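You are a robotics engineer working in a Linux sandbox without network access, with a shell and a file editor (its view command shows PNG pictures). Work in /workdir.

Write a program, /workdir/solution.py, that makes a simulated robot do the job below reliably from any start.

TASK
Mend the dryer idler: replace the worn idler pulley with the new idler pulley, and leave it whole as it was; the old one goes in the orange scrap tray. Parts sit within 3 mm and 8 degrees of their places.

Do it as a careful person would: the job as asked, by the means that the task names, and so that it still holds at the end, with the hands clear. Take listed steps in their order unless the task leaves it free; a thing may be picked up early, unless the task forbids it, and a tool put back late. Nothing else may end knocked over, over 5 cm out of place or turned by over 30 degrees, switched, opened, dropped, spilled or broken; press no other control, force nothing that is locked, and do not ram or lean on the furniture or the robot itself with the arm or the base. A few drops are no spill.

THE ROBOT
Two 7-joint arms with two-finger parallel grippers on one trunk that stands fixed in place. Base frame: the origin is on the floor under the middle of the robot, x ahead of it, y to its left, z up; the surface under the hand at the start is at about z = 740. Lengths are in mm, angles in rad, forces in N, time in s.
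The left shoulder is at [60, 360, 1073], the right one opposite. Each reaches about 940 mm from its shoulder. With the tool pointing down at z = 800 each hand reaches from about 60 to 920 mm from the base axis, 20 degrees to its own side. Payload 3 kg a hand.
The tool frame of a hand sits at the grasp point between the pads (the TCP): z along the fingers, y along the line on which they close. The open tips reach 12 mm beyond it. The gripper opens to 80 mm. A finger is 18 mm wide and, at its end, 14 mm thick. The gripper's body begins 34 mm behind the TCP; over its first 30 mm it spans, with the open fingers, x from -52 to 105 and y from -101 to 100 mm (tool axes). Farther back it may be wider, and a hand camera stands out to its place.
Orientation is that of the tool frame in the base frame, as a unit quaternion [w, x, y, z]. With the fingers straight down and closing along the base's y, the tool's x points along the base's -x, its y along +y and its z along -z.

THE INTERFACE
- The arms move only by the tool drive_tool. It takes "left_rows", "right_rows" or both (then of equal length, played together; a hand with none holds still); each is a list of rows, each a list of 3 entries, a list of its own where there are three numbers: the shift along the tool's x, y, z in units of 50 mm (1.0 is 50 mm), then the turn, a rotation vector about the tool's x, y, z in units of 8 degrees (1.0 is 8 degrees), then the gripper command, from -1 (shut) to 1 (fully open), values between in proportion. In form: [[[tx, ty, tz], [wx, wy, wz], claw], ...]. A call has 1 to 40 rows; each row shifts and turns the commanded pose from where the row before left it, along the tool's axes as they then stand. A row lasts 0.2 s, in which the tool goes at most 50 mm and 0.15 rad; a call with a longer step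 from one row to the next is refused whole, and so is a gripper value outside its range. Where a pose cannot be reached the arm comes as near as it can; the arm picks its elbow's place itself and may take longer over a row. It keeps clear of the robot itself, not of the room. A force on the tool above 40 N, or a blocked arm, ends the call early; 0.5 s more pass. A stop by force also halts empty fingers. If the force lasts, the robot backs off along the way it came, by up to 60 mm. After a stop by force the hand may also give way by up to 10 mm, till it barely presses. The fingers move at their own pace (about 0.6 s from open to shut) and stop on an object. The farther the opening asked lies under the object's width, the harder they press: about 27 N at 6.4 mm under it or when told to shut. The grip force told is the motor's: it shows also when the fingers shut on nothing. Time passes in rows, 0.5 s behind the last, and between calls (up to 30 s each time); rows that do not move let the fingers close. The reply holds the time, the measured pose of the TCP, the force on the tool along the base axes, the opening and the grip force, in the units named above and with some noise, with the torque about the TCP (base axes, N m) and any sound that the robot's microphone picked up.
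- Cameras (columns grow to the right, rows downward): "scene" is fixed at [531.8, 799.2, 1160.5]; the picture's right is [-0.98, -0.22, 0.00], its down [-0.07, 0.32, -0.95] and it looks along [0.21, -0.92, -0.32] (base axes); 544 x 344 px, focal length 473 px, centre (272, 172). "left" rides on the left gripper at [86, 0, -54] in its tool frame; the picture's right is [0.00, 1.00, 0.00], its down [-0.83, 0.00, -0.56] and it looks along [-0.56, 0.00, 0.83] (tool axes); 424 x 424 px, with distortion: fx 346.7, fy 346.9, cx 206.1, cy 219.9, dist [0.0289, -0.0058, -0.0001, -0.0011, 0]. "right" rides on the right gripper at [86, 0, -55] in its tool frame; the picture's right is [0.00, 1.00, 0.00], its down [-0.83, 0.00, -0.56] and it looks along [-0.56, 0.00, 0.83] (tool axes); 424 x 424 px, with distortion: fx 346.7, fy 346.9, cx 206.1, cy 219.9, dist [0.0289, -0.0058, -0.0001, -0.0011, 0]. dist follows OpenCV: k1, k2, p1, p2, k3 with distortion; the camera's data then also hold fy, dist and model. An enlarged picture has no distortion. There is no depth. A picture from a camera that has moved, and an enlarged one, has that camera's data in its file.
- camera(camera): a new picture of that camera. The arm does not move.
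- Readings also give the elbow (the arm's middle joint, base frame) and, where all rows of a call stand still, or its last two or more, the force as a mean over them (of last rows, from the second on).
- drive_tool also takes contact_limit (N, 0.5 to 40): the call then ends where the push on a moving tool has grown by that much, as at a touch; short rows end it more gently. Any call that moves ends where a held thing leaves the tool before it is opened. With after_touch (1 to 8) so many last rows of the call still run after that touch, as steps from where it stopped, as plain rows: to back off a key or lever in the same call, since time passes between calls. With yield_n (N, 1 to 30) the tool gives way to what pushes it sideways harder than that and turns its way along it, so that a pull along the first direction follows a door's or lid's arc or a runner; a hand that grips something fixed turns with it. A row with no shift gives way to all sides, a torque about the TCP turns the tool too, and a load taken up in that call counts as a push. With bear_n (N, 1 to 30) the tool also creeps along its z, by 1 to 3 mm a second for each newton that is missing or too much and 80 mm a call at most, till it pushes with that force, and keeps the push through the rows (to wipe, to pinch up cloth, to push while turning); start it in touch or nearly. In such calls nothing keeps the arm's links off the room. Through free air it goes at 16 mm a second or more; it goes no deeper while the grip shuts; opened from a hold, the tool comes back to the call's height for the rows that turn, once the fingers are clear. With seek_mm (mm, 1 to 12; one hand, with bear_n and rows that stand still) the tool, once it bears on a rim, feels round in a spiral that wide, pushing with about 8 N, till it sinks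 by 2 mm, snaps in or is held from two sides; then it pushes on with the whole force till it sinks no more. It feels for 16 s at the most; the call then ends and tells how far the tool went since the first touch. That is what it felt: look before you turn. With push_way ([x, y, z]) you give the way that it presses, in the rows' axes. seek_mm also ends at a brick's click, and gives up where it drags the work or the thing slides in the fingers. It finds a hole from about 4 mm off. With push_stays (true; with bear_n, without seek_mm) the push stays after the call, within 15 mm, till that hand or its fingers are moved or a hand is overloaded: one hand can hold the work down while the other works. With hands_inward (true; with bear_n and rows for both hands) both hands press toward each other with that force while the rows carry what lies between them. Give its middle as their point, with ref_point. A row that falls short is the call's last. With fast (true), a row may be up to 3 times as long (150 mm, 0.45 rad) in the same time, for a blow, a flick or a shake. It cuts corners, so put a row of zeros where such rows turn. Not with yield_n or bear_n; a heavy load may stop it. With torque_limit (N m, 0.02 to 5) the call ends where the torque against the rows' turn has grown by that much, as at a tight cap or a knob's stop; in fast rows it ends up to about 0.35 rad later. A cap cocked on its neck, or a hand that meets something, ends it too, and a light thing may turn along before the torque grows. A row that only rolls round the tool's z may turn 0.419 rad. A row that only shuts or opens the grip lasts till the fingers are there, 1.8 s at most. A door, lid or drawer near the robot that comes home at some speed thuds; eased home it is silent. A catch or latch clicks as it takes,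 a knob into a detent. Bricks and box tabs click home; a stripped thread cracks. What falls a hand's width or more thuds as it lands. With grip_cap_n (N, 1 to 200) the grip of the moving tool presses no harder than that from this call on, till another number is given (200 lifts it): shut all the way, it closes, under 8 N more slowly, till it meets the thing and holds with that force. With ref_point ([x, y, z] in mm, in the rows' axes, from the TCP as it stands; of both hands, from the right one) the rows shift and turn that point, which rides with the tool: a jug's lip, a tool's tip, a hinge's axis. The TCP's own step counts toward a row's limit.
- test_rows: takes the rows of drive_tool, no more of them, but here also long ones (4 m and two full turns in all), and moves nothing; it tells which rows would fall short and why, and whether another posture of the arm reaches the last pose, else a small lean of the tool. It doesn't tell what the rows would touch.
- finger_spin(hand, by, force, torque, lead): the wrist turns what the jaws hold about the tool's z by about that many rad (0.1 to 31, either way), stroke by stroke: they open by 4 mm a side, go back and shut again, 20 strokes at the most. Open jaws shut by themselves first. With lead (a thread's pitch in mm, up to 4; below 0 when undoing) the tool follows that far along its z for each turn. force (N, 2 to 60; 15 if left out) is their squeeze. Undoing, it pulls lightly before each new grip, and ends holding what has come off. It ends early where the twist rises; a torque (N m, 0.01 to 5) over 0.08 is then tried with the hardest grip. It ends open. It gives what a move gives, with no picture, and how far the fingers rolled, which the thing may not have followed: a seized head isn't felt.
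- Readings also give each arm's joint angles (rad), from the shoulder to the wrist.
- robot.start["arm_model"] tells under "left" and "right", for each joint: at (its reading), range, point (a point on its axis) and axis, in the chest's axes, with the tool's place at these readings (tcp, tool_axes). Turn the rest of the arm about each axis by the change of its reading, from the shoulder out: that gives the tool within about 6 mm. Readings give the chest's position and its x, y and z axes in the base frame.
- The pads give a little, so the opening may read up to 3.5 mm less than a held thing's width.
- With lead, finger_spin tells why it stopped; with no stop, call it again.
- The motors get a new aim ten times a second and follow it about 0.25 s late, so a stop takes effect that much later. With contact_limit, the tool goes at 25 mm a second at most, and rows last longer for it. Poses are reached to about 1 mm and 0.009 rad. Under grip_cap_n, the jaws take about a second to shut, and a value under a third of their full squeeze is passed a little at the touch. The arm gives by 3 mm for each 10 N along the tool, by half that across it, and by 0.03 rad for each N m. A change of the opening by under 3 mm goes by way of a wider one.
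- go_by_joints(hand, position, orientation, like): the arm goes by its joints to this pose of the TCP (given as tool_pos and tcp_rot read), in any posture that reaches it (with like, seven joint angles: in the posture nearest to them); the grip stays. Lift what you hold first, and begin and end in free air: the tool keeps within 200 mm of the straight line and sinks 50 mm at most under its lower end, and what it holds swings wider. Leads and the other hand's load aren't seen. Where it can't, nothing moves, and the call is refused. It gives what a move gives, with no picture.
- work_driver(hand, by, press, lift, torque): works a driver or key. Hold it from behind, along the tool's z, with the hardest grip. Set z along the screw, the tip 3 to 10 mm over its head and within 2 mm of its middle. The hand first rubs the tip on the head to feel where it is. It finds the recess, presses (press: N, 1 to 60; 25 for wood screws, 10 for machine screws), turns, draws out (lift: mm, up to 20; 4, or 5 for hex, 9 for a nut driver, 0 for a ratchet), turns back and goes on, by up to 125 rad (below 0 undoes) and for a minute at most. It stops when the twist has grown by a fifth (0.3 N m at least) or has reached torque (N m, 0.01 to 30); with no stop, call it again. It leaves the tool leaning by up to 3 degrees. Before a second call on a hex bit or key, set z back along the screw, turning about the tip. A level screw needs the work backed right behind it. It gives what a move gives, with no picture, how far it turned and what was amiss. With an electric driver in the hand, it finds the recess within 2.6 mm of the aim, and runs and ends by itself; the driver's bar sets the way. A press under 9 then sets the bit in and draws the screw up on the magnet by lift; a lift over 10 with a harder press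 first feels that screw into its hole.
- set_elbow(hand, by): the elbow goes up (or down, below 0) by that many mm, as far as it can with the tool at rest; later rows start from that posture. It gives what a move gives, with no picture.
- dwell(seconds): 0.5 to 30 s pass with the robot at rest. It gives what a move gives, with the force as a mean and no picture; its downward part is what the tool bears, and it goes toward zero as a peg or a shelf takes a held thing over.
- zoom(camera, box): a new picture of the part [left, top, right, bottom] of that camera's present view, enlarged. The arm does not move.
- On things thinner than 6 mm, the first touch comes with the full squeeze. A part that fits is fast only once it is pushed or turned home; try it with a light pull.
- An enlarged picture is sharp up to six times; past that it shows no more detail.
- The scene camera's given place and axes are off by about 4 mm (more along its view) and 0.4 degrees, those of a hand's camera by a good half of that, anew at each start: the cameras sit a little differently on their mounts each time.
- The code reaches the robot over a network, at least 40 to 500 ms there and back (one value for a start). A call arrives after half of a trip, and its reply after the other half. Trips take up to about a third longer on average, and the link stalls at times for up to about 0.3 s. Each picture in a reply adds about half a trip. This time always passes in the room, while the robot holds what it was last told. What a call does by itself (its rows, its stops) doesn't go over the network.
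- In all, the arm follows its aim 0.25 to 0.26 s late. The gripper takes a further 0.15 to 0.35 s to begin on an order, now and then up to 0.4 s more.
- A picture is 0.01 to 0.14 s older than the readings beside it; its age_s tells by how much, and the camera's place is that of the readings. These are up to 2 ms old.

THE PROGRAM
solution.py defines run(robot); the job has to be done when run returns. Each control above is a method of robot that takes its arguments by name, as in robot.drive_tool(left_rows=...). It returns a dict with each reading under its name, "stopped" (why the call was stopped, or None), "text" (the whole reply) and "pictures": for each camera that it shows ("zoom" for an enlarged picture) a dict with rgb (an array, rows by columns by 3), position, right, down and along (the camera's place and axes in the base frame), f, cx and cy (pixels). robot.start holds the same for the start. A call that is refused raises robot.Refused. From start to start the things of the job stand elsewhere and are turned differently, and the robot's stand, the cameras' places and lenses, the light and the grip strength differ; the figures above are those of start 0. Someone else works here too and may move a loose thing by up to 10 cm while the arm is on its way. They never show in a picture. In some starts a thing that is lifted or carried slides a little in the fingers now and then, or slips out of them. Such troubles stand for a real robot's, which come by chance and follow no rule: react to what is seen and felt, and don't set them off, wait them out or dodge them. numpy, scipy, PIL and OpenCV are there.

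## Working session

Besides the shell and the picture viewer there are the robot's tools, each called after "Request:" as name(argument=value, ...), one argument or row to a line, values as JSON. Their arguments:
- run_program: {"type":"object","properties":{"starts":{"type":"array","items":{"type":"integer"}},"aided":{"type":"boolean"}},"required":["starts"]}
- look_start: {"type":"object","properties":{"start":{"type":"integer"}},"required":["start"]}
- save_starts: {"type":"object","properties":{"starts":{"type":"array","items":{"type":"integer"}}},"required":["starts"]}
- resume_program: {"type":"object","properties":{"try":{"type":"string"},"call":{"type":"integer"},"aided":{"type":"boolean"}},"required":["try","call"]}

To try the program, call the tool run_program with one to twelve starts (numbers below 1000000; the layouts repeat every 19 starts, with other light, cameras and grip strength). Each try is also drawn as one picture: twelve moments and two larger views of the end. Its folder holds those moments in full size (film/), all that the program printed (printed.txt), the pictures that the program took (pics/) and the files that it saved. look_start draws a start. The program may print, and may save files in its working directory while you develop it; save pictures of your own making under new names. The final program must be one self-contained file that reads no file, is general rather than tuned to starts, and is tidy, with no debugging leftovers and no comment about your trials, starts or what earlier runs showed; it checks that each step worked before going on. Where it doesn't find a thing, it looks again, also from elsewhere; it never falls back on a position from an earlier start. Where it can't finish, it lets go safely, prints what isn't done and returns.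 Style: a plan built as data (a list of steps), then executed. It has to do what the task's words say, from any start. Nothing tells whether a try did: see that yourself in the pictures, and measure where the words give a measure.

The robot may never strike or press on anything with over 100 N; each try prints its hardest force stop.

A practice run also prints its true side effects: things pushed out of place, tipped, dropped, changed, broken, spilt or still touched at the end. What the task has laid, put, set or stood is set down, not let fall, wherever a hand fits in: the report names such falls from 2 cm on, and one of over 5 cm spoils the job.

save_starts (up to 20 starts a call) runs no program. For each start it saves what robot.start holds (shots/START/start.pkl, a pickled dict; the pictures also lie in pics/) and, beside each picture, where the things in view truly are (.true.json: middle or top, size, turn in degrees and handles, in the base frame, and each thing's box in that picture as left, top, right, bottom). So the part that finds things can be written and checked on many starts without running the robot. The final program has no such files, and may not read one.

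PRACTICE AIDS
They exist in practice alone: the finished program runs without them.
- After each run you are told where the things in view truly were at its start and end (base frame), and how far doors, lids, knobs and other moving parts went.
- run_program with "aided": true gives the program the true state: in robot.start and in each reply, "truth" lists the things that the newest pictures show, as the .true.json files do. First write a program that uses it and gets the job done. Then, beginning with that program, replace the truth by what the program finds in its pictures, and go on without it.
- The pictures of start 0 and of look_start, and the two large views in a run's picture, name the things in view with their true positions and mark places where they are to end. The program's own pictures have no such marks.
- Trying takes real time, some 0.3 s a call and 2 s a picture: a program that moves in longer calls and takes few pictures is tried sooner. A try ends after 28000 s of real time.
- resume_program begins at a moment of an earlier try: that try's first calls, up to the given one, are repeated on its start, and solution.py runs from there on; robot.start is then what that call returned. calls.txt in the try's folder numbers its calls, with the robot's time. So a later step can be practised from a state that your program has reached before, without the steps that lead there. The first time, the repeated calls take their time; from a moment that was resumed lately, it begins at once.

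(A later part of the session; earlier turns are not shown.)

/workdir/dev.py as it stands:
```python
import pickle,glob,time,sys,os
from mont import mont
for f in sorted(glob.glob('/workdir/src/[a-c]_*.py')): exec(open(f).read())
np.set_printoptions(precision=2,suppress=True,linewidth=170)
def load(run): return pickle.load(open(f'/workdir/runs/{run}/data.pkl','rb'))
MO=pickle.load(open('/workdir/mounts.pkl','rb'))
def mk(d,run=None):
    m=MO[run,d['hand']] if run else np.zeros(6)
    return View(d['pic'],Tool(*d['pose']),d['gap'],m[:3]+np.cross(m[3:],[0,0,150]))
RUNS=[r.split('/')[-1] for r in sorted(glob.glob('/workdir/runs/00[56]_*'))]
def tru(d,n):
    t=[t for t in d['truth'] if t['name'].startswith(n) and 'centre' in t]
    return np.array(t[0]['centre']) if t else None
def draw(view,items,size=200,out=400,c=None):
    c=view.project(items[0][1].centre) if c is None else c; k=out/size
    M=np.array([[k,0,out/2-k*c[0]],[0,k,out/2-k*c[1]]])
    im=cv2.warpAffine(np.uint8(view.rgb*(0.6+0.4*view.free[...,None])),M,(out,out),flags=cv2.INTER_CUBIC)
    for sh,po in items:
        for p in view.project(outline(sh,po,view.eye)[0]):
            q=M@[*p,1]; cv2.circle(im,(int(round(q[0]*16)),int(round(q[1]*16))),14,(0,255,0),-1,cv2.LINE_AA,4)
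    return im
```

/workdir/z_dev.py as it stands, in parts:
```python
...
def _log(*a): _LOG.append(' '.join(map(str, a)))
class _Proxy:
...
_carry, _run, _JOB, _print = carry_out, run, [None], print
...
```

```bash
cd /workdir && cat src/e_bench.py src/f_job.py | head -c 29000
```

```text
# ---------------------------------------------------------------- the bench

@dataclass(frozen=True)
class Block:
    """An obstacle: a strip from a to b, with a rounded margin and sloping flanks."""
    a: np.ndarray
    b: np.ndarray
    top: float
    half_width: float = 0.0
    margin: float = 0.0

    def distance(self, points):
        way = (self.b - self.a) * [1, 1, 0]
        local = (points - (self.a + self.b) / 2) @ turn(UP * np.radians(heading_of(way)))
        beyond = np.abs(local[..., :2]) - [np.linalg.norm(way) / 2, self.half_width]
        return np.maximum(np.linalg.norm(np.maximum(beyond, 0), axis=-1) - self.margin, 0)

    def clearance(self, points):
        return np.min(points[:, 2] - self.top + 2 * self.distance(points))


@dataclass(eq=False)
class Part:
    """grip: how far over its middle it is held; seat: its height on the shaft; push: to seat it."""
    name: str
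    shape: Shape
    find: Callable
    grip: float
    seat: float
    push: float
    snaps: bool = False
    snapped: bool = False
    pose: Pose = None

    @property
    def width(self):
        return 2 * self.shape.radius

    @property
    def opening(self):
        return self.width + 20


class Bench:
    """What has been seen of the idler and of what stands round it."""
    REAR = 135.0

    def __init__(self, parts):
        self.parts = parts
        self.seat = None
        self.heading = None
        self.tray = None
        self.bare_spots = []

    @property
    def board(self):
        return self.seat[2] + BOARD_TOP

    def could_hold(self, pose):
        """Whether a loose part could lie there, and not on the leaflet behind the idler."""
        return -15 < pose.centre[2] - self.board < 85 and pose.centre[0] < self.seat[0] + 150

    def on_shaft(self, pose):
        return (flat_distance(pose.centre, self.seat) < 6 and pose.tilt < 20
                and -6 < pose.centre[2] - self.seat[2] < SHAFT_TIP + 6)

    def in_tray(self, pose):
        inside = cv2.pointPolygonTest(np.float32(self.tray[:, :2]), tuple(pose.centre[:2]), True)
        return inside > 12 and pose.centre[2] < self.board + TRAY_RIM + 4

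    def plate(self):
        way = level(self.heading)
        return Block(self.seat - 50 * way, self.seat + 120 * way, self.seat[2] + PLATE_TOP, 50)

    def blocks(self, without=None):
        """All that a hand has to keep off."""
        if self.seat is None:
            return []
        seat = self.seat
        rear = seat + [self.REAR + 200, 0, 0]
        blocks = [Block(rear - [0, 400, 0], rear + [0, 400, 0], self.board + 400),
                  Block(seat, seat, seat[2] + SHAFT_TIP, margin=7)]
        if self.heading is not None:
            way, spring = level(self.heading), seat + 32 * level(self.heading - 90)
            blocks += [self.plate(), Block(seat, seat + 72 * way, seat[2] - 13, margin=20),
                       Block(seat + 70 * way, seat + 70 * way, seat[2] - 7, margin=11),
                       Block(spring + 32 * way, spring + 84 * way, seat[2] - 8, margin=7)]
        if self.tray is not None:
            blocks += [Block(a, b, self.board + TRAY_RIM, margin=3)
                       for a, b in zip(self.tray, np.roll(self.tray, 1, 0))]
        for part in self.parts:
            if part is not without and part.pose is not None:
                centre = part.pose.centre
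                blocks.append(Block(centre, centre, centre[2] + part.shape.half_height(
                    part.pose.axis), margin=part.shape.radius))
        return blocks

    @staticmethod
    def hazard(arm, tool, opening, blocks, floor, slack):
        """How awkward the pose is; infinite if out of reach or over slack mm deep in something."""
        stretch = arm.stretch(tool)
        twist = abs(tool.heading - arm.bearing(tool.position))
        if stretch > MOST_STRETCH or twist > MOST_TWIST or tool.axes[2, 2] > -0.5:
            return np.inf
        points = tool.place(hand_points(opening))
        clear = np.array([block.clearance(points) for block in blocks])
        overlap = max(-clear.min(), floor + 1 - points[:, 2].min(), 0)
        if overlap > slack:
            return np.inf
        return (10 * overlap + np.sum(np.maximum(20 - clear, 0) ** 2) / 40
                + max(stretch - 680, 0) ** 2 / 200 + (twist / 70) ** 2)

    def route(self, arm, goal):
        """A way to the goal over all obstacles; a held part is carried no higher than it must."""
        points = hand_points(arm.gap)
        margin, floor = 14, 48
        if arm.load:
            points = np.vstack([points, part_points(arm.load.shape, arm.hold)])
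            margin, floor = 8, 32
        path = [arm.tool] + between(arm.tool, goal, 15.0 if arm.load else 30.0)
        if self.seat is None:
            return path[1:]
        blocks = self.blocks()
        lowest = []
        for tool in path:
            placed = tool.place(points)
            clear = min([placed[:, 2].min() - self.board - floor]
                        + [block.clearance(placed) - margin for block in blocks])
            lowest.append(tool.position[2] - clear)
        heights = np.array([max(lowest[max(i - 1, 0):i + 2]) for i in range(len(path))])
        planned = np.array([tool.position[2] for tool in path])
        if arm.load:
            planned[1:-1] = 0
        return [tool.shifted((z - tool.position[2]) * UP)
                for tool, z in zip(path, np.maximum(heights, planned))]


# ---------------------------------------------------------------- the job

HOVER = 50.0
PEEK = 45.0
HEADINGS = range(-130, 131, 10)
LEANS = (0, 8, 14, 20, 26, -8, -16, -24)
TIPPING_LEANS = range(-52, 37, 8)
TILTS = (0, 15, 30, 45, 95, 105, 112)
SWEEP = np.array([[x, y, 760.0] for x in (710, 570) for y in (-50, 190, -270)])


def least(options):
    """Of options that begin with their hazard, the least one; None if none is possible."""
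    return min((option for option in options if option[0] < np.inf),
               key=lambda option: option[0], default=None)


class Job:
    """The things that the steps of the plan do. Each raises Trouble unless it has worked."""

    def __init__(self, robot):
        self.arms = {name: Arm(robot, name) for name in ("left", "right")}
        self.active = self.arms["left"]
        self.parts = {
            "cap": Part("retainer cap", CAP, find_cap, 7, CAP_SEAT, 18, snaps=True),
            "worn": Part("worn pulley", PULLEY, partial(find_pulley, worn=True), 8, 0, 10),
            "new": Part("new pulley", PULLEY, partial(find_pulley, worn=False), 8, 0, 10)}
        self.bench = Bench(list(self.parts.values()))
        self.failed_grips = []

    # ---- getting about and looking

    def park(self, arm):
        if np.linalg.norm(arm.tool.position - arm.home.position) > 25:
            arm.move(*self.bench.route(arm, arm.home))

    def travel(self, arm, goal):
        for other in self.arms.values():
            if other is not arm:
                self.park(other)
        self.active = arm
        arm.move(*self.bench.route(arm, goal))

    def looks(self, sights, arm=None):
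        """A picture for each (target, distance, turned, lean) that can be reached."""
        for target, *how in sights:
            over = Tool(target + 80 * UP, tool_axes(0))
            nearer = arm or min(self.arms.values(),
                                key=lambda a: a.stretch(over) - 70 * (a is self.active))
            lookout = nearer.lookout(target, *how)
            if lookout:
                nearer.opening = nearer.opening if nearer.load else FULL_OPENING
                self.travel(nearer, lookout)
                yield nearer.look()

    def sweep(self, first):
        """Pictures of ever more of the bench, beginning near the point."""
        targets = sorted(SWEEP, key=lambda target: flat_distance(target, first))
        return self.looks((target, 380, turned) for turned in (0, 40) for target in targets)

    def spot(self, part, view):
        pose = part.find(view, self.bench, part.pose and part.pose.centre)
        part.pose = pose or part.pose
        return pose is not None

    def spot_nearby(self, part):
        sights = [(part.pose.centre, *how) for how in ((170, 0), (260, 50), (260, -50))]
        return any(self.spot(part, view) for view in self.looks(sights))

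    def locate(self, part):
        """Looks where the part was, then all over, and then at it from close by."""
        before = part.pose
        if before and self.spot_nearby(part):
            if flat_distance(part.pose.centre, before.centre) < 30 or self.spot_nearby(part):
                return part.pose
        first = before.centre if before else self.bench.seat - 100 * level(self.bench.heading)
        for view in self.sweep(first):
            if self.spot(part, view) and self.spot_nearby(part):
                return part.pose
        raise Trouble(f"the {part.name} is nowhere to be seen")

    # ---- taking stock

    def find_idler(self):
        for view in self.sweep(SWEEP[0]):
            pose = find_capped_pulley(view)
            if pose:
                return self.note_idler(pose.centre)
        raise Trouble("the idler is nowhere to be seen")

    def note_idler(self, seat):
        self.bench.seat = seat
        self.parts["worn"].pose = Pose(seat)
        self.parts["cap"].pose = Pose(seat + CAP_SEAT * UP)

    def measure_idler(self, hand):
        """Sees the idler from several sides, which also trues up this hand's camera."""
        arm, seat = self.arms[hand], self.bench.seat
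        sights = [(seat, 170, *how) for how in ((-55, 0), (0, 24), (55, 0), (0, 0))]
        views, poses = [], []
        for view in self.looks(sights, arm):
            pose = fits(view, CAPPED_PULLEY, seat, [UP], 40, DEPTHS[2:], tilt=0.001)[0]
            if pose.match > GOOD_MATCH:
                views.append(view)
                poses.append(pose)
        if len(views) < 3:
            self.find_idler()
            raise Trouble("the idler isn't where it was seen")
        seat, shift = locate_together(views, poses)
        arm.mount = arm.mount + shift
        self.note_idler(seat)

    def survey_board(self):
        """Notes how the base plate lies and where there is room to lay a part aside."""
        bench = self.bench
        around = [bench.seat + BOARD_TOP * UP + reach * level(way)
                  for reach in (98, 120) for way in range(120, 301, 15)]
        sights = [(bench.seat + [-20, -50, BOARD_TOP], 360, turned) for turned in (0, 30, -30)]
        for view in self.looks(sights):
            bench.heading = find_plate_heading(view, bench.seat)
            bench.bare_spots = [spot for spot in around
                                if bench.plate().distance(spot) > 40 and is_bare(view, spot, 30)]
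            if bench.bare_spots:
                return
        raise Trouble("there is no room to lay a part aside")

    def find_tray(self):
        bench = self.bench
        bench.tray = bench.tray if bench.tray is not None else next(
            (tray for view in self.sweep(bench.seat + [0, 200, 0])
             if (tray := find_tray(view, bench.board)) is not None), None)
        expect(bench.tray is not None, "the scrap tray is nowhere to be seen")
        for view in self.looks((bench.tray.mean(0), *how) for how in ((250, 0), (330, 30))):
            tray = find_tray(view, bench.board)
            if tray is not None:
                bench.tray = tray
                return
        bench.tray = None
        raise Trouble("the scrap tray isn't where it was seen")

    def find_part(self, name):
        self.locate(self.parts[name])

    # ---- choosing poses

    def placing(self, arm, part, hold, spot):
        """The least awkward pose in which the arm has the part at the spot, after its hazard.

        Off the shaft, a part that can't be held level may be left to tip over by itself.
        """
        bench, blocks = self.bench, self.bench.blocks(without=part)
        on_shaft = bench.on_shaft(Pose(spot))
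        axis = tool_axes(0) @ hold.axis
        for tilt in TILTS[:1] if on_shaft else TILTS:
            tilted = turn(unit(np.cross(UP, axis)) * np.radians(tilt)) @ UP
            centre = spot + (part.shape.half_height(tilted) - part.shape.top) * UP
            options = []
            for heading in range(-180, 180, 10):
                axes = turn(UP * np.radians(heading)) @ swing(axis, tilted) @ tool_axes(0)
                tool = Tool(centre - axes @ hold.centre, axes)
                passed = [tool, self.peeking(part, tool)] if on_shaft else [tool]
                options.append((tilt + sum(bench.hazard(arm, t, part.width + RELEASE, blocks,
                                                        bench.board, 0 if on_shaft else 3)
                                           for t in passed), tool))
            best = least(options)
            if best:
                return best
        return None

    @staticmethod
    def poised(part, seated):
        """From the pose with the part seated, the one with it just over the tip of the shaft."""
        return seated.shifted((SHAFT_TIP + 6 + part.shape.top - part.seat) * UP)

    def peeking(self, part, seated):
        """A little past the shaft, where the camera sees both it and the held part."""
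        return self.poised(part, seated).shifted(PEEK * level(seated.heading) + 3 * UP)

    def gripping(self, part, spot):
        """The arm and the pose best fit to take the part to the spot, after their hazard."""
        bench, pose = self.bench, part.pose
        pose = Pose(pose.centre) if pose.tilt < 3 else pose
        blocks = bench.blocks(without=part)
        floor = min(bench.board, pose.centre[2] - part.shape.top)
        families = [[swing(UP, pose.axis) @ tool_axes(heading, lean) for heading in HEADINGS]
                    for lean in LEANS if pose.tilt < 50]
        if pose.tilt > 165:
            families += [[tool_axes(h, lean) for h in HEADINGS] for lean in TIPPING_LEANS]
        elif pose.tilt > 30:
            families += [[tool_axes(heading_of(way * pose.axis), lean)]
                         for way in (1, -1) for lean in TIPPING_LEANS]

        def hazard(arm, grip):
            failures = sum(flat_distance(grip.position, failed.position) < 15
                           and abs(grip.heading - failed.heading) < 35
                           for failed in self.failed_grips)
            return bench.hazard(arm, grip, part.opening, blocks, floor, 6) + 20 * failures

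        options = []
        for arm in self.arms.values():
            for family in families:
                grips = [Tool(pose.centre, axes).backed(part.grip) for axes in family]
                taking = least((hazard(arm, grip), grip) for grip in grips)
                leaving = taking and self.placing(arm, part, taking[1].to_tool(pose), spot)
                if leaving:
                    lean = angle_between(-leaving[1].axes[:, 2], UP)
                    options.append((taking[0] + leaving[0] + lean / 5 + (arm is not self.active),
                                    arm, taking[1]))
        return least(options)

    def free_spot(self, part):
        """Where the part's middle can rest, within reach and well away from the other things."""
        bench = self.bench
        others = [other.pose.centre for other in self.parts.values()
                  if other is not part and other.pose and not bench.on_shaft(other.pose)]

        def room(spot):
            apart = min([flat_distance(spot, other) for other in others] + [130])
            stretch = self.active.stretch(Tool(spot, tool_axes(0)))
            return apart - 0.5 * flat_distance(spot, bench.seat) - 0.05 * stretch - (
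                100 * (stretch > MOST_STRETCH))

        return max(bench.bare_spots, key=room) + part.shape.top * UP

    # ---- handling

    def approach(self, part, spot):
        """Brings an open hand over the part, following it if it has moved; gives arm and grip."""
        for _ in range(5):
            choice = self.gripping(part, spot)
            expect(choice, f"there is no way to take the {part.name}")
            _, arm, grip = choice
            arm.opening = part.opening
            self.travel(arm, grip.backed(HOVER))
            pose = find_held(arm.look(), part.shape, part.pose)
            if pose and np.linalg.norm(pose.centre - part.pose.centre) < 7:
                return arm, grip
            self.locate(part)
        raise Trouble(f"the {part.name} doesn't lie still")

    def take(self, part, spot):
        """Picks the part up in a way that suits the spot where it is to go; gives the arm."""
        arm, grip = self.approach(part, spot)
        self.failed_grips.append(grip)
        touched = arm.feel(grip.position - arm.tool.position, 6, step=5.0)
        pose = find_held(arm.look(), part.shape, part.pose)
        expect(pose and np.linalg.norm(pose.centre - part.pose.centre) < 8
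               and np.linalg.norm(grip.position - arm.tool.position) < 9,
               f"the {part.name} isn't between the fingers")
        grip = Tool(pose.centre, grip.axes).backed(part.grip)
        if touched:
            grip = grip.shifted(max(arm.tool.position[2] + 1 - grip.position[2], 0) * UP)
        arm.settle(grip, 1.0)
        arm.grip(0)
        expect(-4 < arm.gap - part.width < 2, f"the fingers didn't close on the {part.name}")
        self.failed_grips.pop()
        arm.load, arm.hold = part, arm.tool.to_tool(pose)
        part.pose, part.snapped = None, False
        self.lift(arm)
        self.see_hold(arm, arm.look())
        return arm

    def lift(self, arm):
        arm.move(self.bench.route(arm, arm.tool)[0], step=4.0 if arm.load else 10.0)

    @staticmethod
    def see_hold(arm, view):
        """Notes how the load sits in the fingers; gives how far it has slid since the last look."""
        before = arm.held
        pose = find_held(view, arm.load.shape, before)
        if pose is None:
            return np.inf
        arm.hold = arm.tool.to_tool(pose)
        return np.linalg.norm(pose.centre - before.centre) + angle_between(pose.axis, before.axis) / 3

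    @staticmethod
    def levelled(arm, spot):
        axes = swing(arm.held.axis, UP) @ arm.tool.axes
        return Tool(spot - axes @ arm.hold.centre, axes)

    def set_down(self, arm, spot):
        part = arm.load
        for _ in range(3):
            choice = self.placing(arm, part, arm.hold, spot)
            expect(choice, f"there is no way to set the {part.name} down")
            self.travel(arm, choice[1].shifted(25 * UP))
            if not 2.5 < self.see_hold(arm, arm.look()) < np.inf:
                break
        arm.settle(choice[1].shifted(9 * UP), 1.0)
        touched = arm.feel(-25 * UP, 4)
        expect(touched and arm.tool.position[2] < choice[1].position[2] + 7,
               f"the {part.name} didn't come to rest where it should")
        arm.let_go()

    def see_shaft(self, arm, view):
        """Notes where the shaft is now, for the idler stands loose on the board."""
        bench = self.bench
        shape = SHAFT if arm.load.shape is PULLEY else OPEN_PULLEY
        pose = find_shaft(view, shape, bench.seat, 36)
        if pose is None:
            sights = [(bench.seat, 170, turned) for turned in (0, 40, -40)]
            pose = next(filter(None, (find_shaft(other, shape, bench.seat, 120)
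                                      for other in self.looks(sights, arm))), None)
        expect(pose, "the shaft is nowhere to be seen")
        bench.seat = np.r_[pose.centre[:2], bench.seat[2]]

    def put_on_shaft(self, arm):
        part, bench = arm.load, self.bench
        for _ in range(3):
            choice = self.placing(arm, part, arm.hold, bench.seat + part.seat * UP)
            expect(choice, f"the {part.name} sits badly in the fingers")
            self.travel(arm, self.peeking(part, choice[1]))
            view = arm.look()
            self.see_hold(arm, view)
            self.see_shaft(arm, view)
            for _ in range(3):
                arm.settle(self.poised(part, self.levelled(arm, bench.seat + part.seat * UP)))
                slid_by = self.see_hold(arm, arm.look())
                if slid_by < 1.2:
                    break
            expect(slid_by < np.inf, f"the {part.name} can't be made out in the fingers")
            if self.push_home(arm):
                return arm.let_go()
            self.lift(arm)
            self.see_hold(arm, arm.look())
        raise Trouble(f"the {part.name} won't go onto the shaft")

    def push_home(self, arm):
        """Lowers the load onto the shaft, feeling for its hole if need be; tells if it is home."""
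        part = arm.load

        def proud():
            return arm.held.centre[2] - self.bench.seat[2] - part.seat

        arm.sounds = ""
        arm.feel(-(proud() + 4) * UP, 8, step=2.5)
        if proud() > 3:
            arm.press(part.push, seek_mm=4)
        if not part.snaps:
            return proud() < 5
        if "snap" not in arm.sounds and proud() < 4:
            arm.press(part.push)
        part.snapped = "snap" in arm.sounds or proud() < 3 and arm.feel(4 * UP, 4, step=0.4)
        return part.snapped

    # ---- moving the parts

    def shift_aside(self, part):
        spot = self.free_spot(part)
        self.set_down(self.take(part, spot), spot)

    def lies_aside(self, part):
        return flat_distance(np.array(self.bench.bare_spots), self.locate(part).centre).min() < 30

    def lay_aside(self, name):
        part = self.parts[name]
        if not self.lies_aside(part):
            self.shift_aside(part)
            expect(self.lies_aside(part), f"the {part.name} is still in the way")

    def is_scrapped(self, part, spot):
        """In the tray, and lying flat in its middle unless the fingers can't get at it."""
        pose = self.locate(part)
        tidy = pose.tilt < 8 and np.linalg.norm(pose.centre - spot) < 10
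        return self.bench.in_tray(pose) and (tidy or not self.gripping(part, spot))

    def scrap(self, name):
        part = self.parts[name]
        self.find_tray()
        spot = self.bench.tray.mean(0) + (TRAY_FLOOR + part.shape.top) * UP
        if not self.is_scrapped(part, spot):
            self.set_down(self.take(part, spot), spot)
            expect(self.is_scrapped(part, spot), f"the {part.name} doesn't lie flat in the tray")

    def is_mounted(self, part):
        pose = self.locate(part)
        return (self.bench.on_shaft(pose) and pose.tilt < 4 and part.snapped == part.snaps
                and abs(pose.centre[2] - self.bench.seat[2] - part.seat) < 2.5)

    def mount(self, name):
        part = self.parts[name]
        if self.is_mounted(part):
            return
        spot = self.bench.seat + part.seat * UP
        for _ in range(3):
            if self.gripping(part, spot):
                break
            self.shift_aside(part)
            self.locate(part)
        self.put_on_shaft(self.take(part, spot))
        expect(self.is_mounted(part), f"the {part.name} isn't home on the shaft")

    def inspect(self):
        """The new pulley is on the shaft under the cap, and the worn one lies in the tray."""
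        self.scrap("worn")
        seat = self.bench.seat
        for view in self.looks((seat, 170, turned) for turned in (0, 40, -40)):
            pose = find_shaft(view, CAPPED_PULLEY, seat, 60)
            if (pose and not looks_worn(view, pose)
                    and red_overlap(view, Pose(pose.centre + CAP_SEAT * UP)) > 0.75):
                return
        raise Trouble("the idler doesn't look whole")

    def clear_hands(self):
        for arm in self.arms.values():
            self.park(arm)

    def recover(self):
        """Sets down whatever is still held, and lifts the open hand clear."""
        arm = self.active
        if arm.load:
            with suppress(Trouble):
                self.set_down(arm, self.free_spot(arm.load))
        if arm.load:
            with suppress(Trouble):
                arm.feel((self.bench.board - 15 - arm.held.centre[2]) * UP, 4)
                arm.let_go()
        with suppress(Trouble):
            arm.grip(max(arm.opening, arm.gap + RELEASE))
            self.lift(arm)


# ---------------------------------------------------------------- the plan

TRIES = 6

PLAN = [
    ("find the idler", Job.find_idler),
    ("measure the idler with the left hand's camera", Job.measure_idler, "left"),
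    ("find the scrap tray", Job.find_tray),
    ("measure the idler with the right hand's camera", Job.measure_idler, "right"),
    ("find room on the board", Job.survey_board),
    ("find the new pulley", Job.find_part, "new"),
    ("pull off the retainer cap and lay it aside", Job.lay_aside, "cap"),
    ("lay the worn pulley in the scrap tray", Job.scrap, "worn"),
    ("put the new pulley on the shaft", Job.mount, "new"),
    ("press the retainer cap back on", Job.mount, "cap"),
    ("inspect the work", Job.inspect),
    ("take the hands clear", Job.clear_hands),
]


def carry_out(robot, job, step):
    """Tries a step until it has worked; tells whether it has."""
    words, action, *subject = step
    for _ in range(TRIES):
        try:
            action(job, *subject)
            return True
        except (Trouble, robot.Refused) as trouble:
            print(f"While trying to {words}: {trouble}.")
            with suppress(robot.Refused):
                job.recover()
    return False


def run(robot):
    job = Job(robot)
    for number, step in enumerate(PLAN):
        if not carry_out(robot, job, step):
            with suppress(Trouble, robot.Refused):
                job.clear_hands()
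            print("Not done: " + "; ".join(words for words, *_ in PLAN[number:]) + ".")
            return
    print("The new pulley is on the idler under its cap, and the worn one is in the scrap tray.")
```

```bash
cd /workdir && cat z_dev.py summ.py lg.sh pv.py; ls runs | tail -20; cat runs/011_start104/printed.txt; ls runs/011_start104
```

```text
# ==== development wrapper
import pickle, traceback, time as _time
_LOG, _DATA = [], []
np.set_printoptions(precision=1, suppress=True, linewidth=200)
def _log(*a): _LOG.append(' '.join(map(str, a)))
class _Proxy:
    def __init__(s, r): s.r = r; s.start = r.start; s.Refused = r.Refused; s.n = 0
    def drive_tool(s, **k):
        h = 'left' if 'left_rows' in k else 'right'; s.n += 1
        L = s.r.drive_tool(**k)
        w, x, y, z = L[h + '_tcp_rot']; T = Tool(np.array(L[h + '_tool_pos']), Rotation.from_quat([x, y, z, w]).as_matrix())
        _log('  #%d' % s.n, L['t'], h[0], len(k[h + '_rows']), T.position, 'hd%.0f ln%.0f' % (T.heading, angle_between(T.axes[:, 2], -UP)), 'F', L[h + '_contact_force'], 'gap', L[h + '_finger_gap'],
             {a: b for a, b in k.items() if 'rows' not in a and a != 'push_way'} or '', (L['stopped'] or '')[:90],
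             [l[:160] for l in L['text'].split('\n') if not l.startswith(('left', 'right', 't:', 'chest', 'stopped'))] or '')
        return L
    def camera(s, camera):
        s.n += 1; L = s.last = s.r.camera(camera=camera)
        _log('  #%d' % s.n, 'PIC', len(_DATA), camera, ' | '.join('%s %s t%s' % (t['name'][:4], t['centre'], t.get('tilt')) for t in L.get('truth', []) if 'centre' in t and t['name'][:4] in ('red ', 'worn', 'new ')))
        return L
_look = Arm.look
def _look2(s):
    v = _look(s); p = s.robot.last['pictures'][s.name]
    _DATA.append(dict(hand=s.name, pic=p, pose=(s.tool.position, s.tool.axes), gap=s.gap, mount=s.mount, truth=s.robot.last.get('truth', []), seat=_JOB[0].bench.seat, found=[]))
    return v
Arm.look = _look2
def _show(r):
    if isinstance(r, Pose): return '%s tilt %.1f m%.2f' % (r.centre, r.tilt, r.match)
    if isinstance(r, tuple): return ' '.join(map(_show, r))
    if isinstance(r, np.ndarray) and r.ndim == 2: return str(r.mean(0))
    return str(r)
def _wrap(name):
    f = globals()[name]
    def g(*a, **k):
        t = _time.process_time(); r = f(*a, **k); _log('    ', name, k or '', _show(r), '%.1fs' % (_time.process_time() - t))
        if isinstance(r, Pose): _DATA[-1]['found'].append((name, 'CAP' if name == 'find_cap' or a[1:2] == (CAP,) else 'SHAFT' if a[1:2] == (SHAFT,) else 'PULLEY', r.centre, r.axis))
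        return r
    globals()[name] = g
for _n in 'find_capped_pulley find_pulley find_cap find_held find_shaft find_tray locate_together find_plate_heading'.split(): _wrap(_n)
_carry, _run, _JOB, _print = carry_out, run, [None], print
def print(*a): _log('!!', *a); _print(*a)
def carry_out(robot, job, step):
    _JOB[0] = job; _log('==', step[0]); return _carry(robot, job, step)
def run(robot):
    try: _run(_Proxy(robot))
    except Exception: _log(traceback.format_exc()); raise
    finally: pickle.dump(_DATA, open('data.pkl', 'wb')); open('log.txt', 'w').write('\n'.join(_LOG) + '\n')
import sys,glob,re
for d in sorted(glob.glob(f'runs/{sys.argv[1]}_*'),key=lambda d:int(d.split('start')[1])):
    try: L=open(d+'/log.txt').read().split('\n')
    except FileNotFoundError: print(d,'no log'); continue
    calls=sum(l.startswith('  #') for l in L)
    print(d[5:],calls,'calls','seek',sum('seek_mm' in l for l in L),'None',[l.split()[0][5:] for l in L if l.startswith('     find') and ' None ' in l],'sounds',re.findall(r"heard: ([^']*)",'\n'.join(L)))
    for l in L:
        if l.startswith('!!') and 'The new pulley is on' not in l: print('    ',l[:170])
#!/bin/sh
# lg.sh run fromcall tocall
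awk -v a="$2" -v b="$3" '/^  #/{n=substr($1,2)+0} n>=a&&n<=b' /workdir/runs/$1/log.txt | sed 's/stopped in row [0-9]* ([a-z]* hand): //; s/  */ /g; s/\[ /[/g; s/\.0\([],]\)/\1/g; s/the force on the tool changed.*/TOUCH/' | cut -c1-220
from dev import *
run=sys.argv[1]; D=load(run); ims=[]; lab=[]
for i in map(int,sys.argv[2:]):
    d=D[i]; v=View(d['pic'],Tool(*d['pose']),d['gap'],d['mount'])
    ims.append(draw(v,[(globals()[s],Pose(c,a)) for _,s,c,a in d['found']],424,424,c=np.array([212,212]))); lab.append(i)
mont(ims,min(4,len(ims)),'v/a.png',0.9,lab)
010_start42
010_start43
010_start44
010_start45
010_start46
010_start48
010_start49
010_start52
011_start101
011_start102
011_start103
011_start104
011_start105
011_start106
011_start107
011_start108
011_start109
011_start110
011_start111
011_start112
While trying to press the retainer cap back on: the retainer cap slipped out of the fingers.
While trying to press the retainer cap back on: the left arm falls short.
The new pulley is on the idler under its cap, and the worn one is in the scrap tray.
calls.txt
data.pkl
film
film.png
log.txt
pics
printed.txt
solution.py
```

```bash
cd /workdir && cat runs/011_start104/log.txt | cut -c1-220 | sed -n 1,400p | awk 'NR>130'
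```

```text
  #92 195.1 r 5 [606.2 -71.  844.9] hd0 ln0 F [0.4, -0.6, -0.3] gap 80.0   
  #93 PIC 34 right 
     find_cap  [615.8 -70.9 759.9] tilt 0.0 m0.00 0.9s
  #94 200.6 r 6 [615.5 -70.4 818.2] hd30 ln0 F [0.1, 0.6, 0.6] gap 46.2   
  #95 PIC 35 right 
     find_held  [615.6 -71.1 759.9] tilt 1.4 m0.88 0.3s
  #96 205.0 r 11 [617.3 -72.2 766.5] hd30 ln0 F [-0.8, 0.9, -0.2] gap 46.2 {'contact_limit': 6}  
  #97 PIC 36 right 
     find_held  [615.5 -71.1 759.9] tilt 1.1 m0.81 0.3s
  #98 207.5 r 1 [614.5 -70.2 767.4] hd30 ln0 F [0.0, 0.9, -0.6] gap 46.2   
  #99 208.8 r 1 [615.5 -71.4 766.3] hd30 ln0 F [-0.5, -0.5, 0.3] gap 46.2   
  #100 211.1 r 1 [615.5 -71.4 766.5] hd30 ln0 F [-0.6, -0.5, -0.4] gap 25.2   
  #101 213.9 r 9 [615.3 -72.  798.5] hd30 ln0 F [0.1, 0.0, 0.7] gap 25.2   
  #102 PIC 37 right 
     find_held  [615.4 -71.2 792.8] tilt 0.4 m0.97 0.4s
  #103 218.1 r 11 [712.9 -36.5 826.5] hd30 ln0 F [-0.6, -0.2, -1.2] gap 0.3  stopped in row 10 (right hand): the held thing left the tool; the commanded pose is now th 
!! While trying to press the retainer cap back on: the retainer cap slipped out of the fingers.
  #104 219.7 r 1 [712.7 -36.8 827.1] hd30 ln0 F [-0.6, -0.4, -0.3] gap 12.0   
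  #105 221.0 r 1 [712.6 -36.8 830.9] hd30 ln0 F [0.0, 0.8, -1.2] gap 12.0   
  #106 223.8 r 6 [704.2 -36.2 881. ] hd0 ln0 F [0.4, -0.4, -0.7] gap 80.0   
  #107 PIC 38 right 
     find_cap  None 1.4s
  #108 228.9 r 9 [674.3 -80.8 957.2] hd50 ln0 F [-0.2, -0.7, 0.8] gap 80.0   
  #109 PIC 39 right 
     find_cap  None 0.8s
  #110 234.6 r 16 [674.6   9.9 955. ] hd-50 ln0 F [-0.1, 0.0, 0.1] gap 80.0   
  #111 PIC 40 right 
     find_cap  None 0.9s
  #112 239.1 r 9 [ 581.8  -49.5 1019.2] hd0 ln0 F [0.6, -0.4, -0.3] gap 80.0   
  #113 PIC 41 right 
     find_cap  [636.1 -76.3 764.9] tilt 89.0 m0.00 0.9s
  #114 243.3 r 7 [627.  -77.  850.9] hd-0 ln0 F [-0.6, 0.1, 0.1] gap 80.0   
  #115 PIC 42 right 
     find_cap  [635.6 -76.6 764.8] tilt 89.6 m0.00 0.9s
  #116 249.2 r 14 [ 468.4 -390.3  990.2] hd0 ln0 F [0.0, -1.3, -0.3] gap 80.0   
  #117 254.5 l 19 [617.1 -67.2 817.6] hd-25 ln20 F [0.2, 0.2, -0.4] gap 45.9   
  #118 PIC 43 left 
     find_held  [635.6 -77.4 765.1] tilt 89.7 m0.81 0.3s
  #119 258.9 l 10 [632.7 -76.3 773.4] hd-25 ln20 F [-1.1, -0.3, -0.1] gap 45.9 {'contact_limit': 6} stopped in row 10 (left hand): the force on the tool changed by as much as was asked; the  
  #120 PIC 44 left 
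     find_held  [636.2 -77.8 764.8] tilt 91.4 m0.89 0.3s
  #121 261.5 l 1 [632.7 -76.7 773.9] hd-25 ln20 F [-4.0, 0.6, -1.0] gap 45.6   
  #122 262.8 l 1 [632.9 -76.9 773.6] hd-25 ln20 F [-6.7, 2.4, -0.5] gap 45.6   
  #123 264.1 l 1 [633.2 -77.1 773.5] hd-25 ln20 F [-8.1, 2.7, -2.1] gap 45.7   
  #124 265.4 l 1 [637.7 -76.8 777.3] hd-26 ln20 F [-0.2, -0.2, -0.5] gap 46.2   
!! While trying to press the retainer cap back on: the left arm falls short.
  #125 266.9 l 1 [637.3 -76.7 776.9] hd-26 ln20 F [-1.0, 0.2, 0.9] gap 58.0   
  #126 268.7 l 4 [637.6 -76.  814.1] hd-26 ln20 F [0.3, 0.0, 0.5] gap 58.0   
  #127 273.6 l 19 [469.1 390.3 988.5] hd-0 ln0 F [0.1, -0.4, -0.7] gap 58.0   
  #128 277.5 r 14 [625.7 -77.3 848.7] hd-0 ln0 F [0.4, -1.0, 0.8] gap 80.0   
  #129 PIC 45 right 
     find_cap  [635.7 -76.5 764.9] tilt 89.3 m0.00 0.8s
  #130 283.2 r 14 [ 469.1 -390.3  988.6] hd0 ln0 F [0.0, 0.0, -0.3] gap 80.0   
  #131 288.4 l 19 [620.2 -67.  816.1] hd-25 ln20 F [-0.4, -0.6, 0.4] gap 46.2   
  #132 PIC 46 left 
     find_held  [635.8 -77.7 764.7] tilt 89.7 m0.81 0.3s
  #133 292.6 l 10 [633.6 -75.7 772.2] hd-25 ln20 F [0.0, -0.1, 0.2] gap 46.2 {'contact_limit': 6}  
  #134 PIC 47 left 
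     find_held  [636.1 -77.8 764.8] tilt 91.0 m0.88 0.3s
  #135 295.1 l 1 [633.7 -77.  771.2] hd-25 ln20 F [-0.4, 0.6, -0.4] gap 46.2   
  #136 296.9 l 1 [633.7 -77.1 771.3] hd-25 ln20 F [-0.3, -0.1, -0.7] gap 24.8   
  #137 299.8 l 9 [633.7 -76.2 802.9] hd-25 ln20 F [0.4, -0.3, 0.1] gap 24.8   
  #138 PIC 48 left 
     find_held  [635.9 -78.  796.8] tilt 90.7 m0.96 0.3s
  #139 306.7 l 23 [613.8 -74.5 803.2] hd-110 ln41 F [-0.5, -0.4, -0.6] gap 24.8   
  #140 PIC 49 left 
     find_held  [615.4 -71.4 798.1] tilt 29.2 m0.82 0.3s
  #141 309.3 l 2 [615.4 -74.3 780. ] hd-111 ln41 F [0.1, 0.5, 0.7] gap 24.8   
  #142 310.6 l 1 [614.6 -73.6 779.9] hd-110 ln40 F [0.0, -0.1, 0.5] gap 24.8   
  #143 312.7 l 9 [613.6 -74.2 770. ] hd-110 ln41 F [0.2, -0.1, 0.6] gap 24.8 {'contact_limit': 4} stopped in row 5 (left hand): the force on the tool changed by as much as was asked; the c 
  #144 314.3 l 1 [614.2 -73.4 769.8] hd-110 ln40 F [0.1, -0.6, 0.0] gap 37.9   
  #145 316.3 l 4 [613.8 -73.2 806.1] hd-110 ln40 F [0.4, -0.2, 0.4] gap 37.9   
  #146 322.0 l 23 [467.9 389.4 987.7] hd0 ln0 F [-0.4, -1.1, 0.5] gap 37.9   
  #147 326.0 r 14 [605.9 -71.9 848.2] hd0 ln0 F [-0.3, -0.7, -0.5] gap 80.0   
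  #148 PIC 50 right 
     find_cap  [609.8 -74.8 759.9] tilt 0.0 m0.00 0.9s
  #149 331.7 r 6 [610.6 -75.4 817. ] hd30 ln0 F [0.2, -0.4, 0.2] gap 46.3   
  #150 PIC 51 right 
     find_held  [609.9 -74.6 759.2] tilt 1.2 m0.84 0.3s
  #151 336.1 r 11 [609.1 -74.1 766.5] hd30 ln0 F [-0.4, 0.8, 0.0] gap 46.3 {'contact_limit': 6}  
  #152 PIC 52 right 
     find_held  [609.6 -74.9 759.9] tilt 1.4 m0.85 0.4s
  #153 338.6 r 1 [609.3 -75.  766.7] hd30 ln0 F [-0.3, 0.4, 0.1] gap 46.3   
  #154 340.7 r 1 [609.6 -75.6 766.8] hd30 ln0 F [0.1, 0.3, -0.6] gap 24.9   
  #155 343.6 r 9 [609.5 -75.4 799.2] hd30 ln0 F [0.4, -0.1, -0.5] gap 24.9   
  #156 PIC 53 right 
     find_held  [610.1 -74.9 792.9] tilt 0.5 m0.95 0.4s
  #157 348.3 r 12 [747.8 -22.3 828.1] hd30 ln0 F [0.8, 0.9, 0.0] gap 24.9   
  #158 PIC 54 right 
     find_held  [748.3 -21.8 820.9] tilt 0.6 m0.90 0.4s
     find_shaft  [711.  -44.8 784.1] tilt 0.0 m0.92 0.0s
  #159 351.3 r 4 [710.7 -46.3 825.6] hd30 ln1 F [0.7, -0.8, 0.1] gap 24.9   
  #160 352.6 r 1 [710.4 -44.2 826.5] hd30 ln1 F [0.3, 0.0, -0.9] gap 24.9   
  #161 353.8 r 1 [710.9 -45.8 826.4] hd30 ln1 F [-0.1, -1.1, 0.4] gap 24.9   
  #162 PIC 55 right 
     find_held  [711.4 -45.1 819.7] tilt 0.4 m0.95 0.3s
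  #163 357.9 r 8 [710.9 -45.2 811.2] hd30 ln1 F [-1.4, -1.3, 1.7] gap 24.9 {'contact_limit': 8} stopped in row 8 (right hand): the force on the tool changed by as much as was asked; the  
  #164 361.0 r 10 [710.7 -45.3 810. ] hd30 ln1 F [-8.8, -4.7, 18.7] gap 24.9 {'bear_n': 18}  ['heard: snap']
  #165 363.1 r 1 [710.7 -45.3 809.8] hd30 ln1 F [-0.3, 0.2, -0.2] gap 38.0   
  #166 364.9 r 4 [710.9 -46.1 835. ] hd30 ln1 F [0.0, -0.1, -0.1] gap 38.0   
  #167 367.8 r 6 [700.9 -43.3 889.3] hd-0 ln0 F [-0.1, 0.2, 0.7] gap 80.1   
  #168 PIC 56 right 
     find_cap  [710.6 -45.  803.9] tilt 0.0 m0.00 0.9s
== inspect the work
  #169 373.7 r 16 [ 470.6 -391.4  988.1] hd0 ln0 F [0.6, 0.4, -0.8] gap 80.1   
  #170 377.7 l 12 [655.7 167.4 902.2] hd-0 ln0 F [0.2, 0.5, -0.7] gap 79.7   
  #171 PIC 57 left 
     find_tray  [711.1 167.8 751.9] 0.0s
  #172 380.4 l 4 [700.7 168.7 853.1] hd0 ln0 F [0.0, -0.4, 0.8] gap 79.7   
  #173 PIC 58 left 
     find_pulley {'worn': True} [710.2 168.7 767.4] tilt 0.3 m0.97 0.3s
  #174 384.5 l 9 [701.6 -44.  870.6] hd0 ln0 F [-1.0, -0.4, -0.4] gap 79.7   
  #175 PIC 59 left 
     find_shaft  [711.2 -45.4 783.9] tilt 0.0 m0.90 0.1s
== take the hands clear
  #176 390.1 l 18 [470.7 390.3 987.1] hd0 ln0 F [-0.3, 0.3, 0.1] gap 79.7   
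!! The new pulley is on the idler under its cap, and the worn one is in the scrap tray.
```

View /workdir/runs/011_start104/film.png

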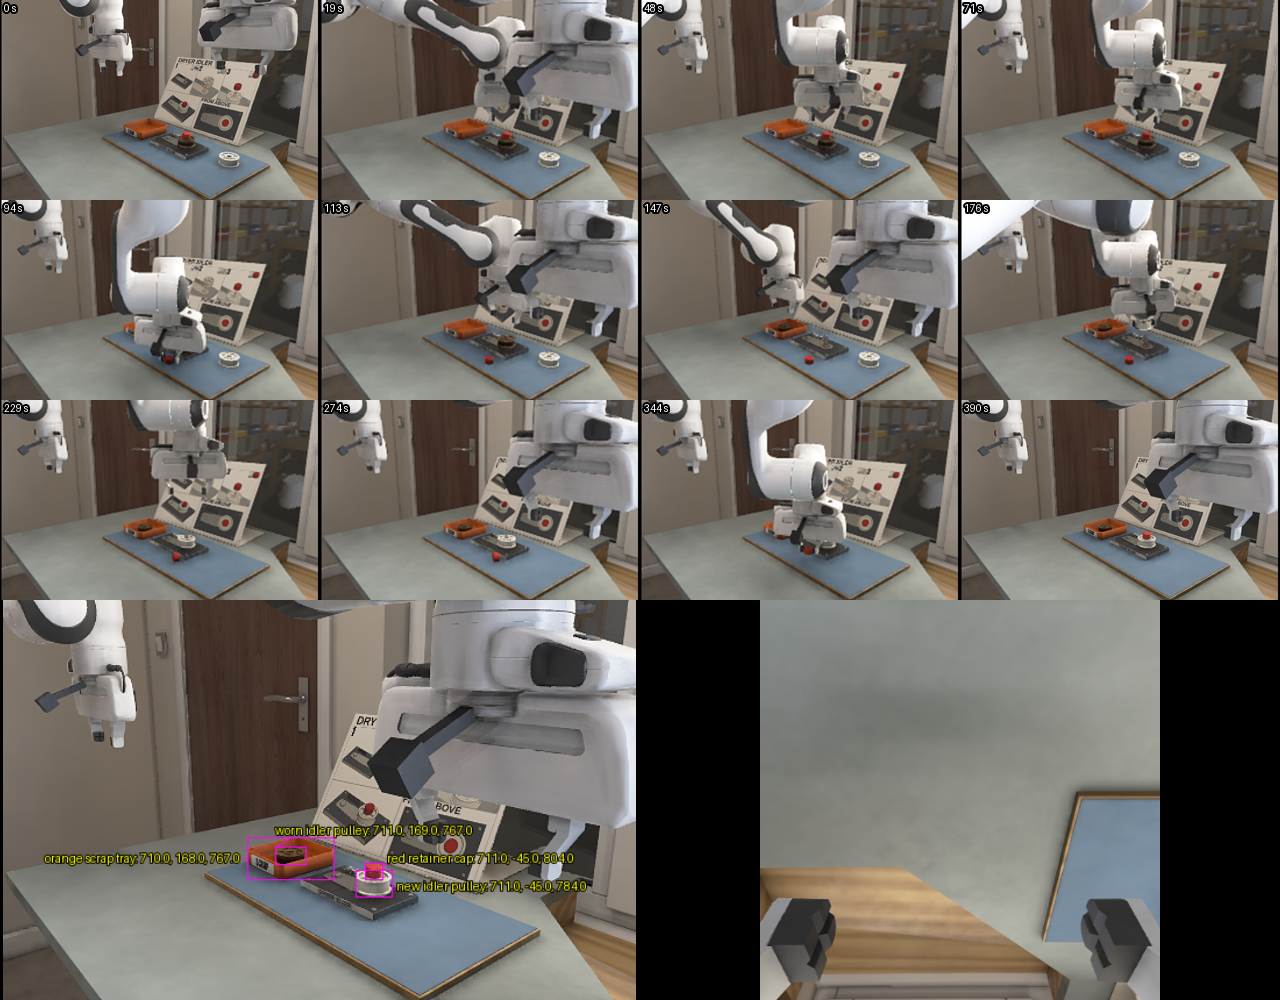

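View /workdir/runs/011_start110/film.png

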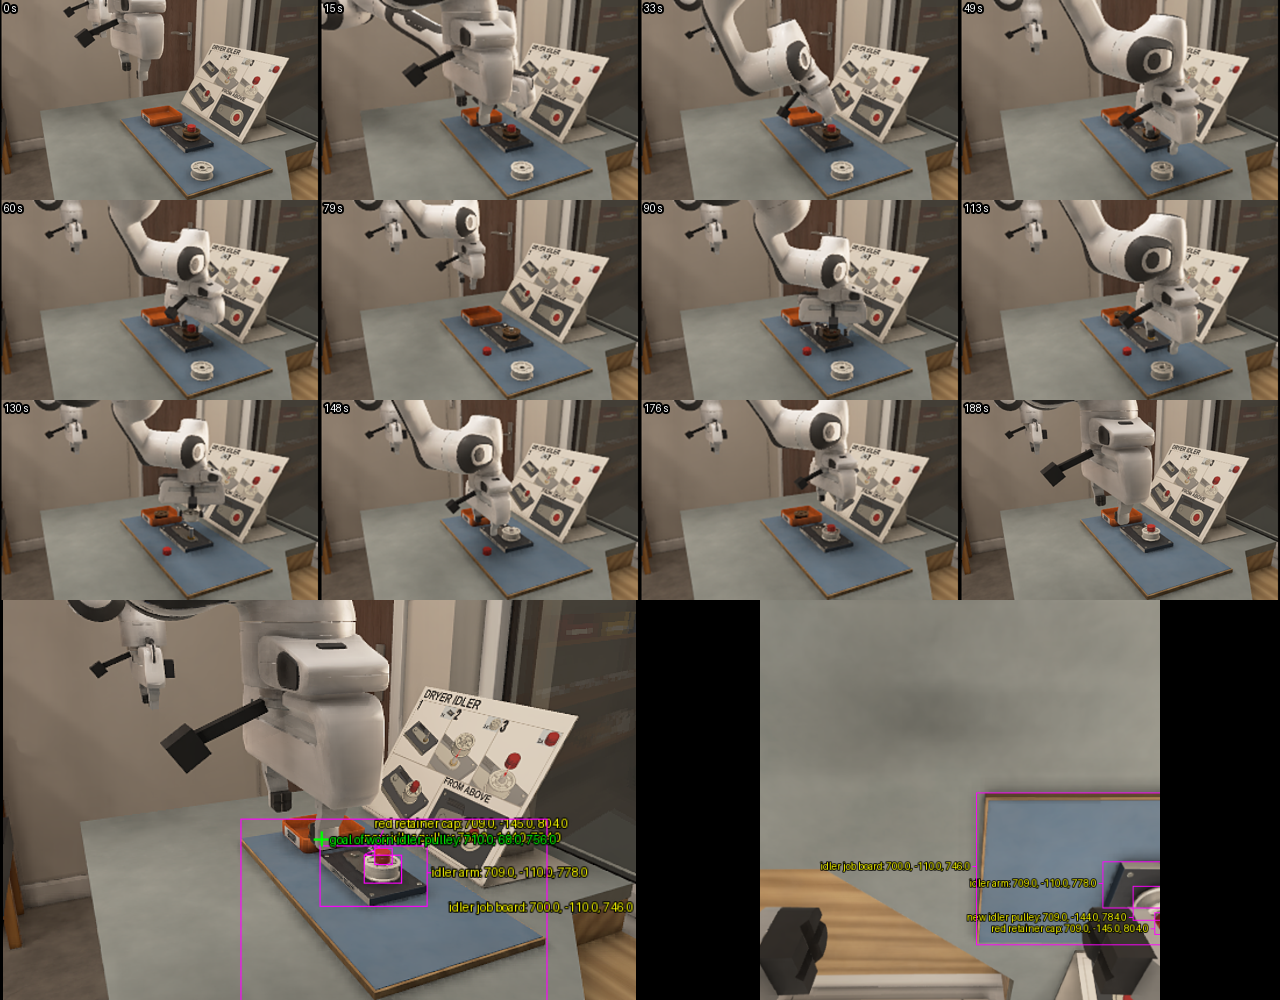

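```bash
cd /workdir && cat > z_fault.py <<'EOF'


# ==== fault injection (development only)
import random as _random
_FAULT = dict(rng=None, done=[], p=0.7, most=3)
_drive0 = _Proxy.drive_tool
def _drive_faulty(s, **k):
    job = _JOB[0]; h = 'left' if 'left_rows' in k else 'right'; rows = k[h + '_rows']; arm = job.arms[h]
    if _FAULT['rng'] is None: _FAULT['rng'] = _random.Random(str(s.start['left_tool_pos']) + str(s.start['left_contact_force']) + str(s.start['right_contact_force']))
    rng = _FAULT['rng']
    sideways = np.linalg.norm(np.sum([r[0] for r in rows], 0)[:2]) * 50
    if arm.load and len(rows) > 5 and sideways > 45 and len(k) == 1 and len(_FAULT['done']) < _FAULT['most']:
        key = (arm.load.name, _STEP[0])
        if key not in _FAULT['done'] and rng.random() < _FAULT['p']:
            _FAULT['done'].append(key)
            i = rng.randrange(0, max(len(rows) - 2, 1)); op = 2 * (arm.load.width + 8) / 80 - 1
            rows = [[r[0], r[1], op if j >= i else r[2]] for j, r in enumerate(rows)] + [[[0, 0, 0], [0, 0, 0], op]] * 3
            k = {h + '_rows': rows[:40]}
            _log('!! FAULT', key, 'row', i, 'of', len(rows) - 3)
            _drive0(s, **k)
            return _drive0(s, **{h + '_rows': [[[0, 0, 0], [0, 0, 0], -1]]})
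    return _drive0(s, **k)
_Proxy.drive_tool = _drive_faulty
_STEP = [None]; _carry1 = carry_out
def carry_out(robot, job, step):
    _STEP[0] = step[0]; return _carry1(robot, job, step)
EOF
cat > build.sh <<'EOF'
#!/bin/sh
cd /workdir
if [ "$1" = final ]; then cat src/*.py > solution.py; elif [ "$1" = fault ]; then cat src/*.py z_dev.py z_fault.py > solution.py; else cat src/*.py z_dev.py > solution.py; fi
python -c "import ast;ast.parse(open('solution.py').read())" && wc -l solution.py
EOF
./build.sh fault
```

```text
1408 solution.py
```

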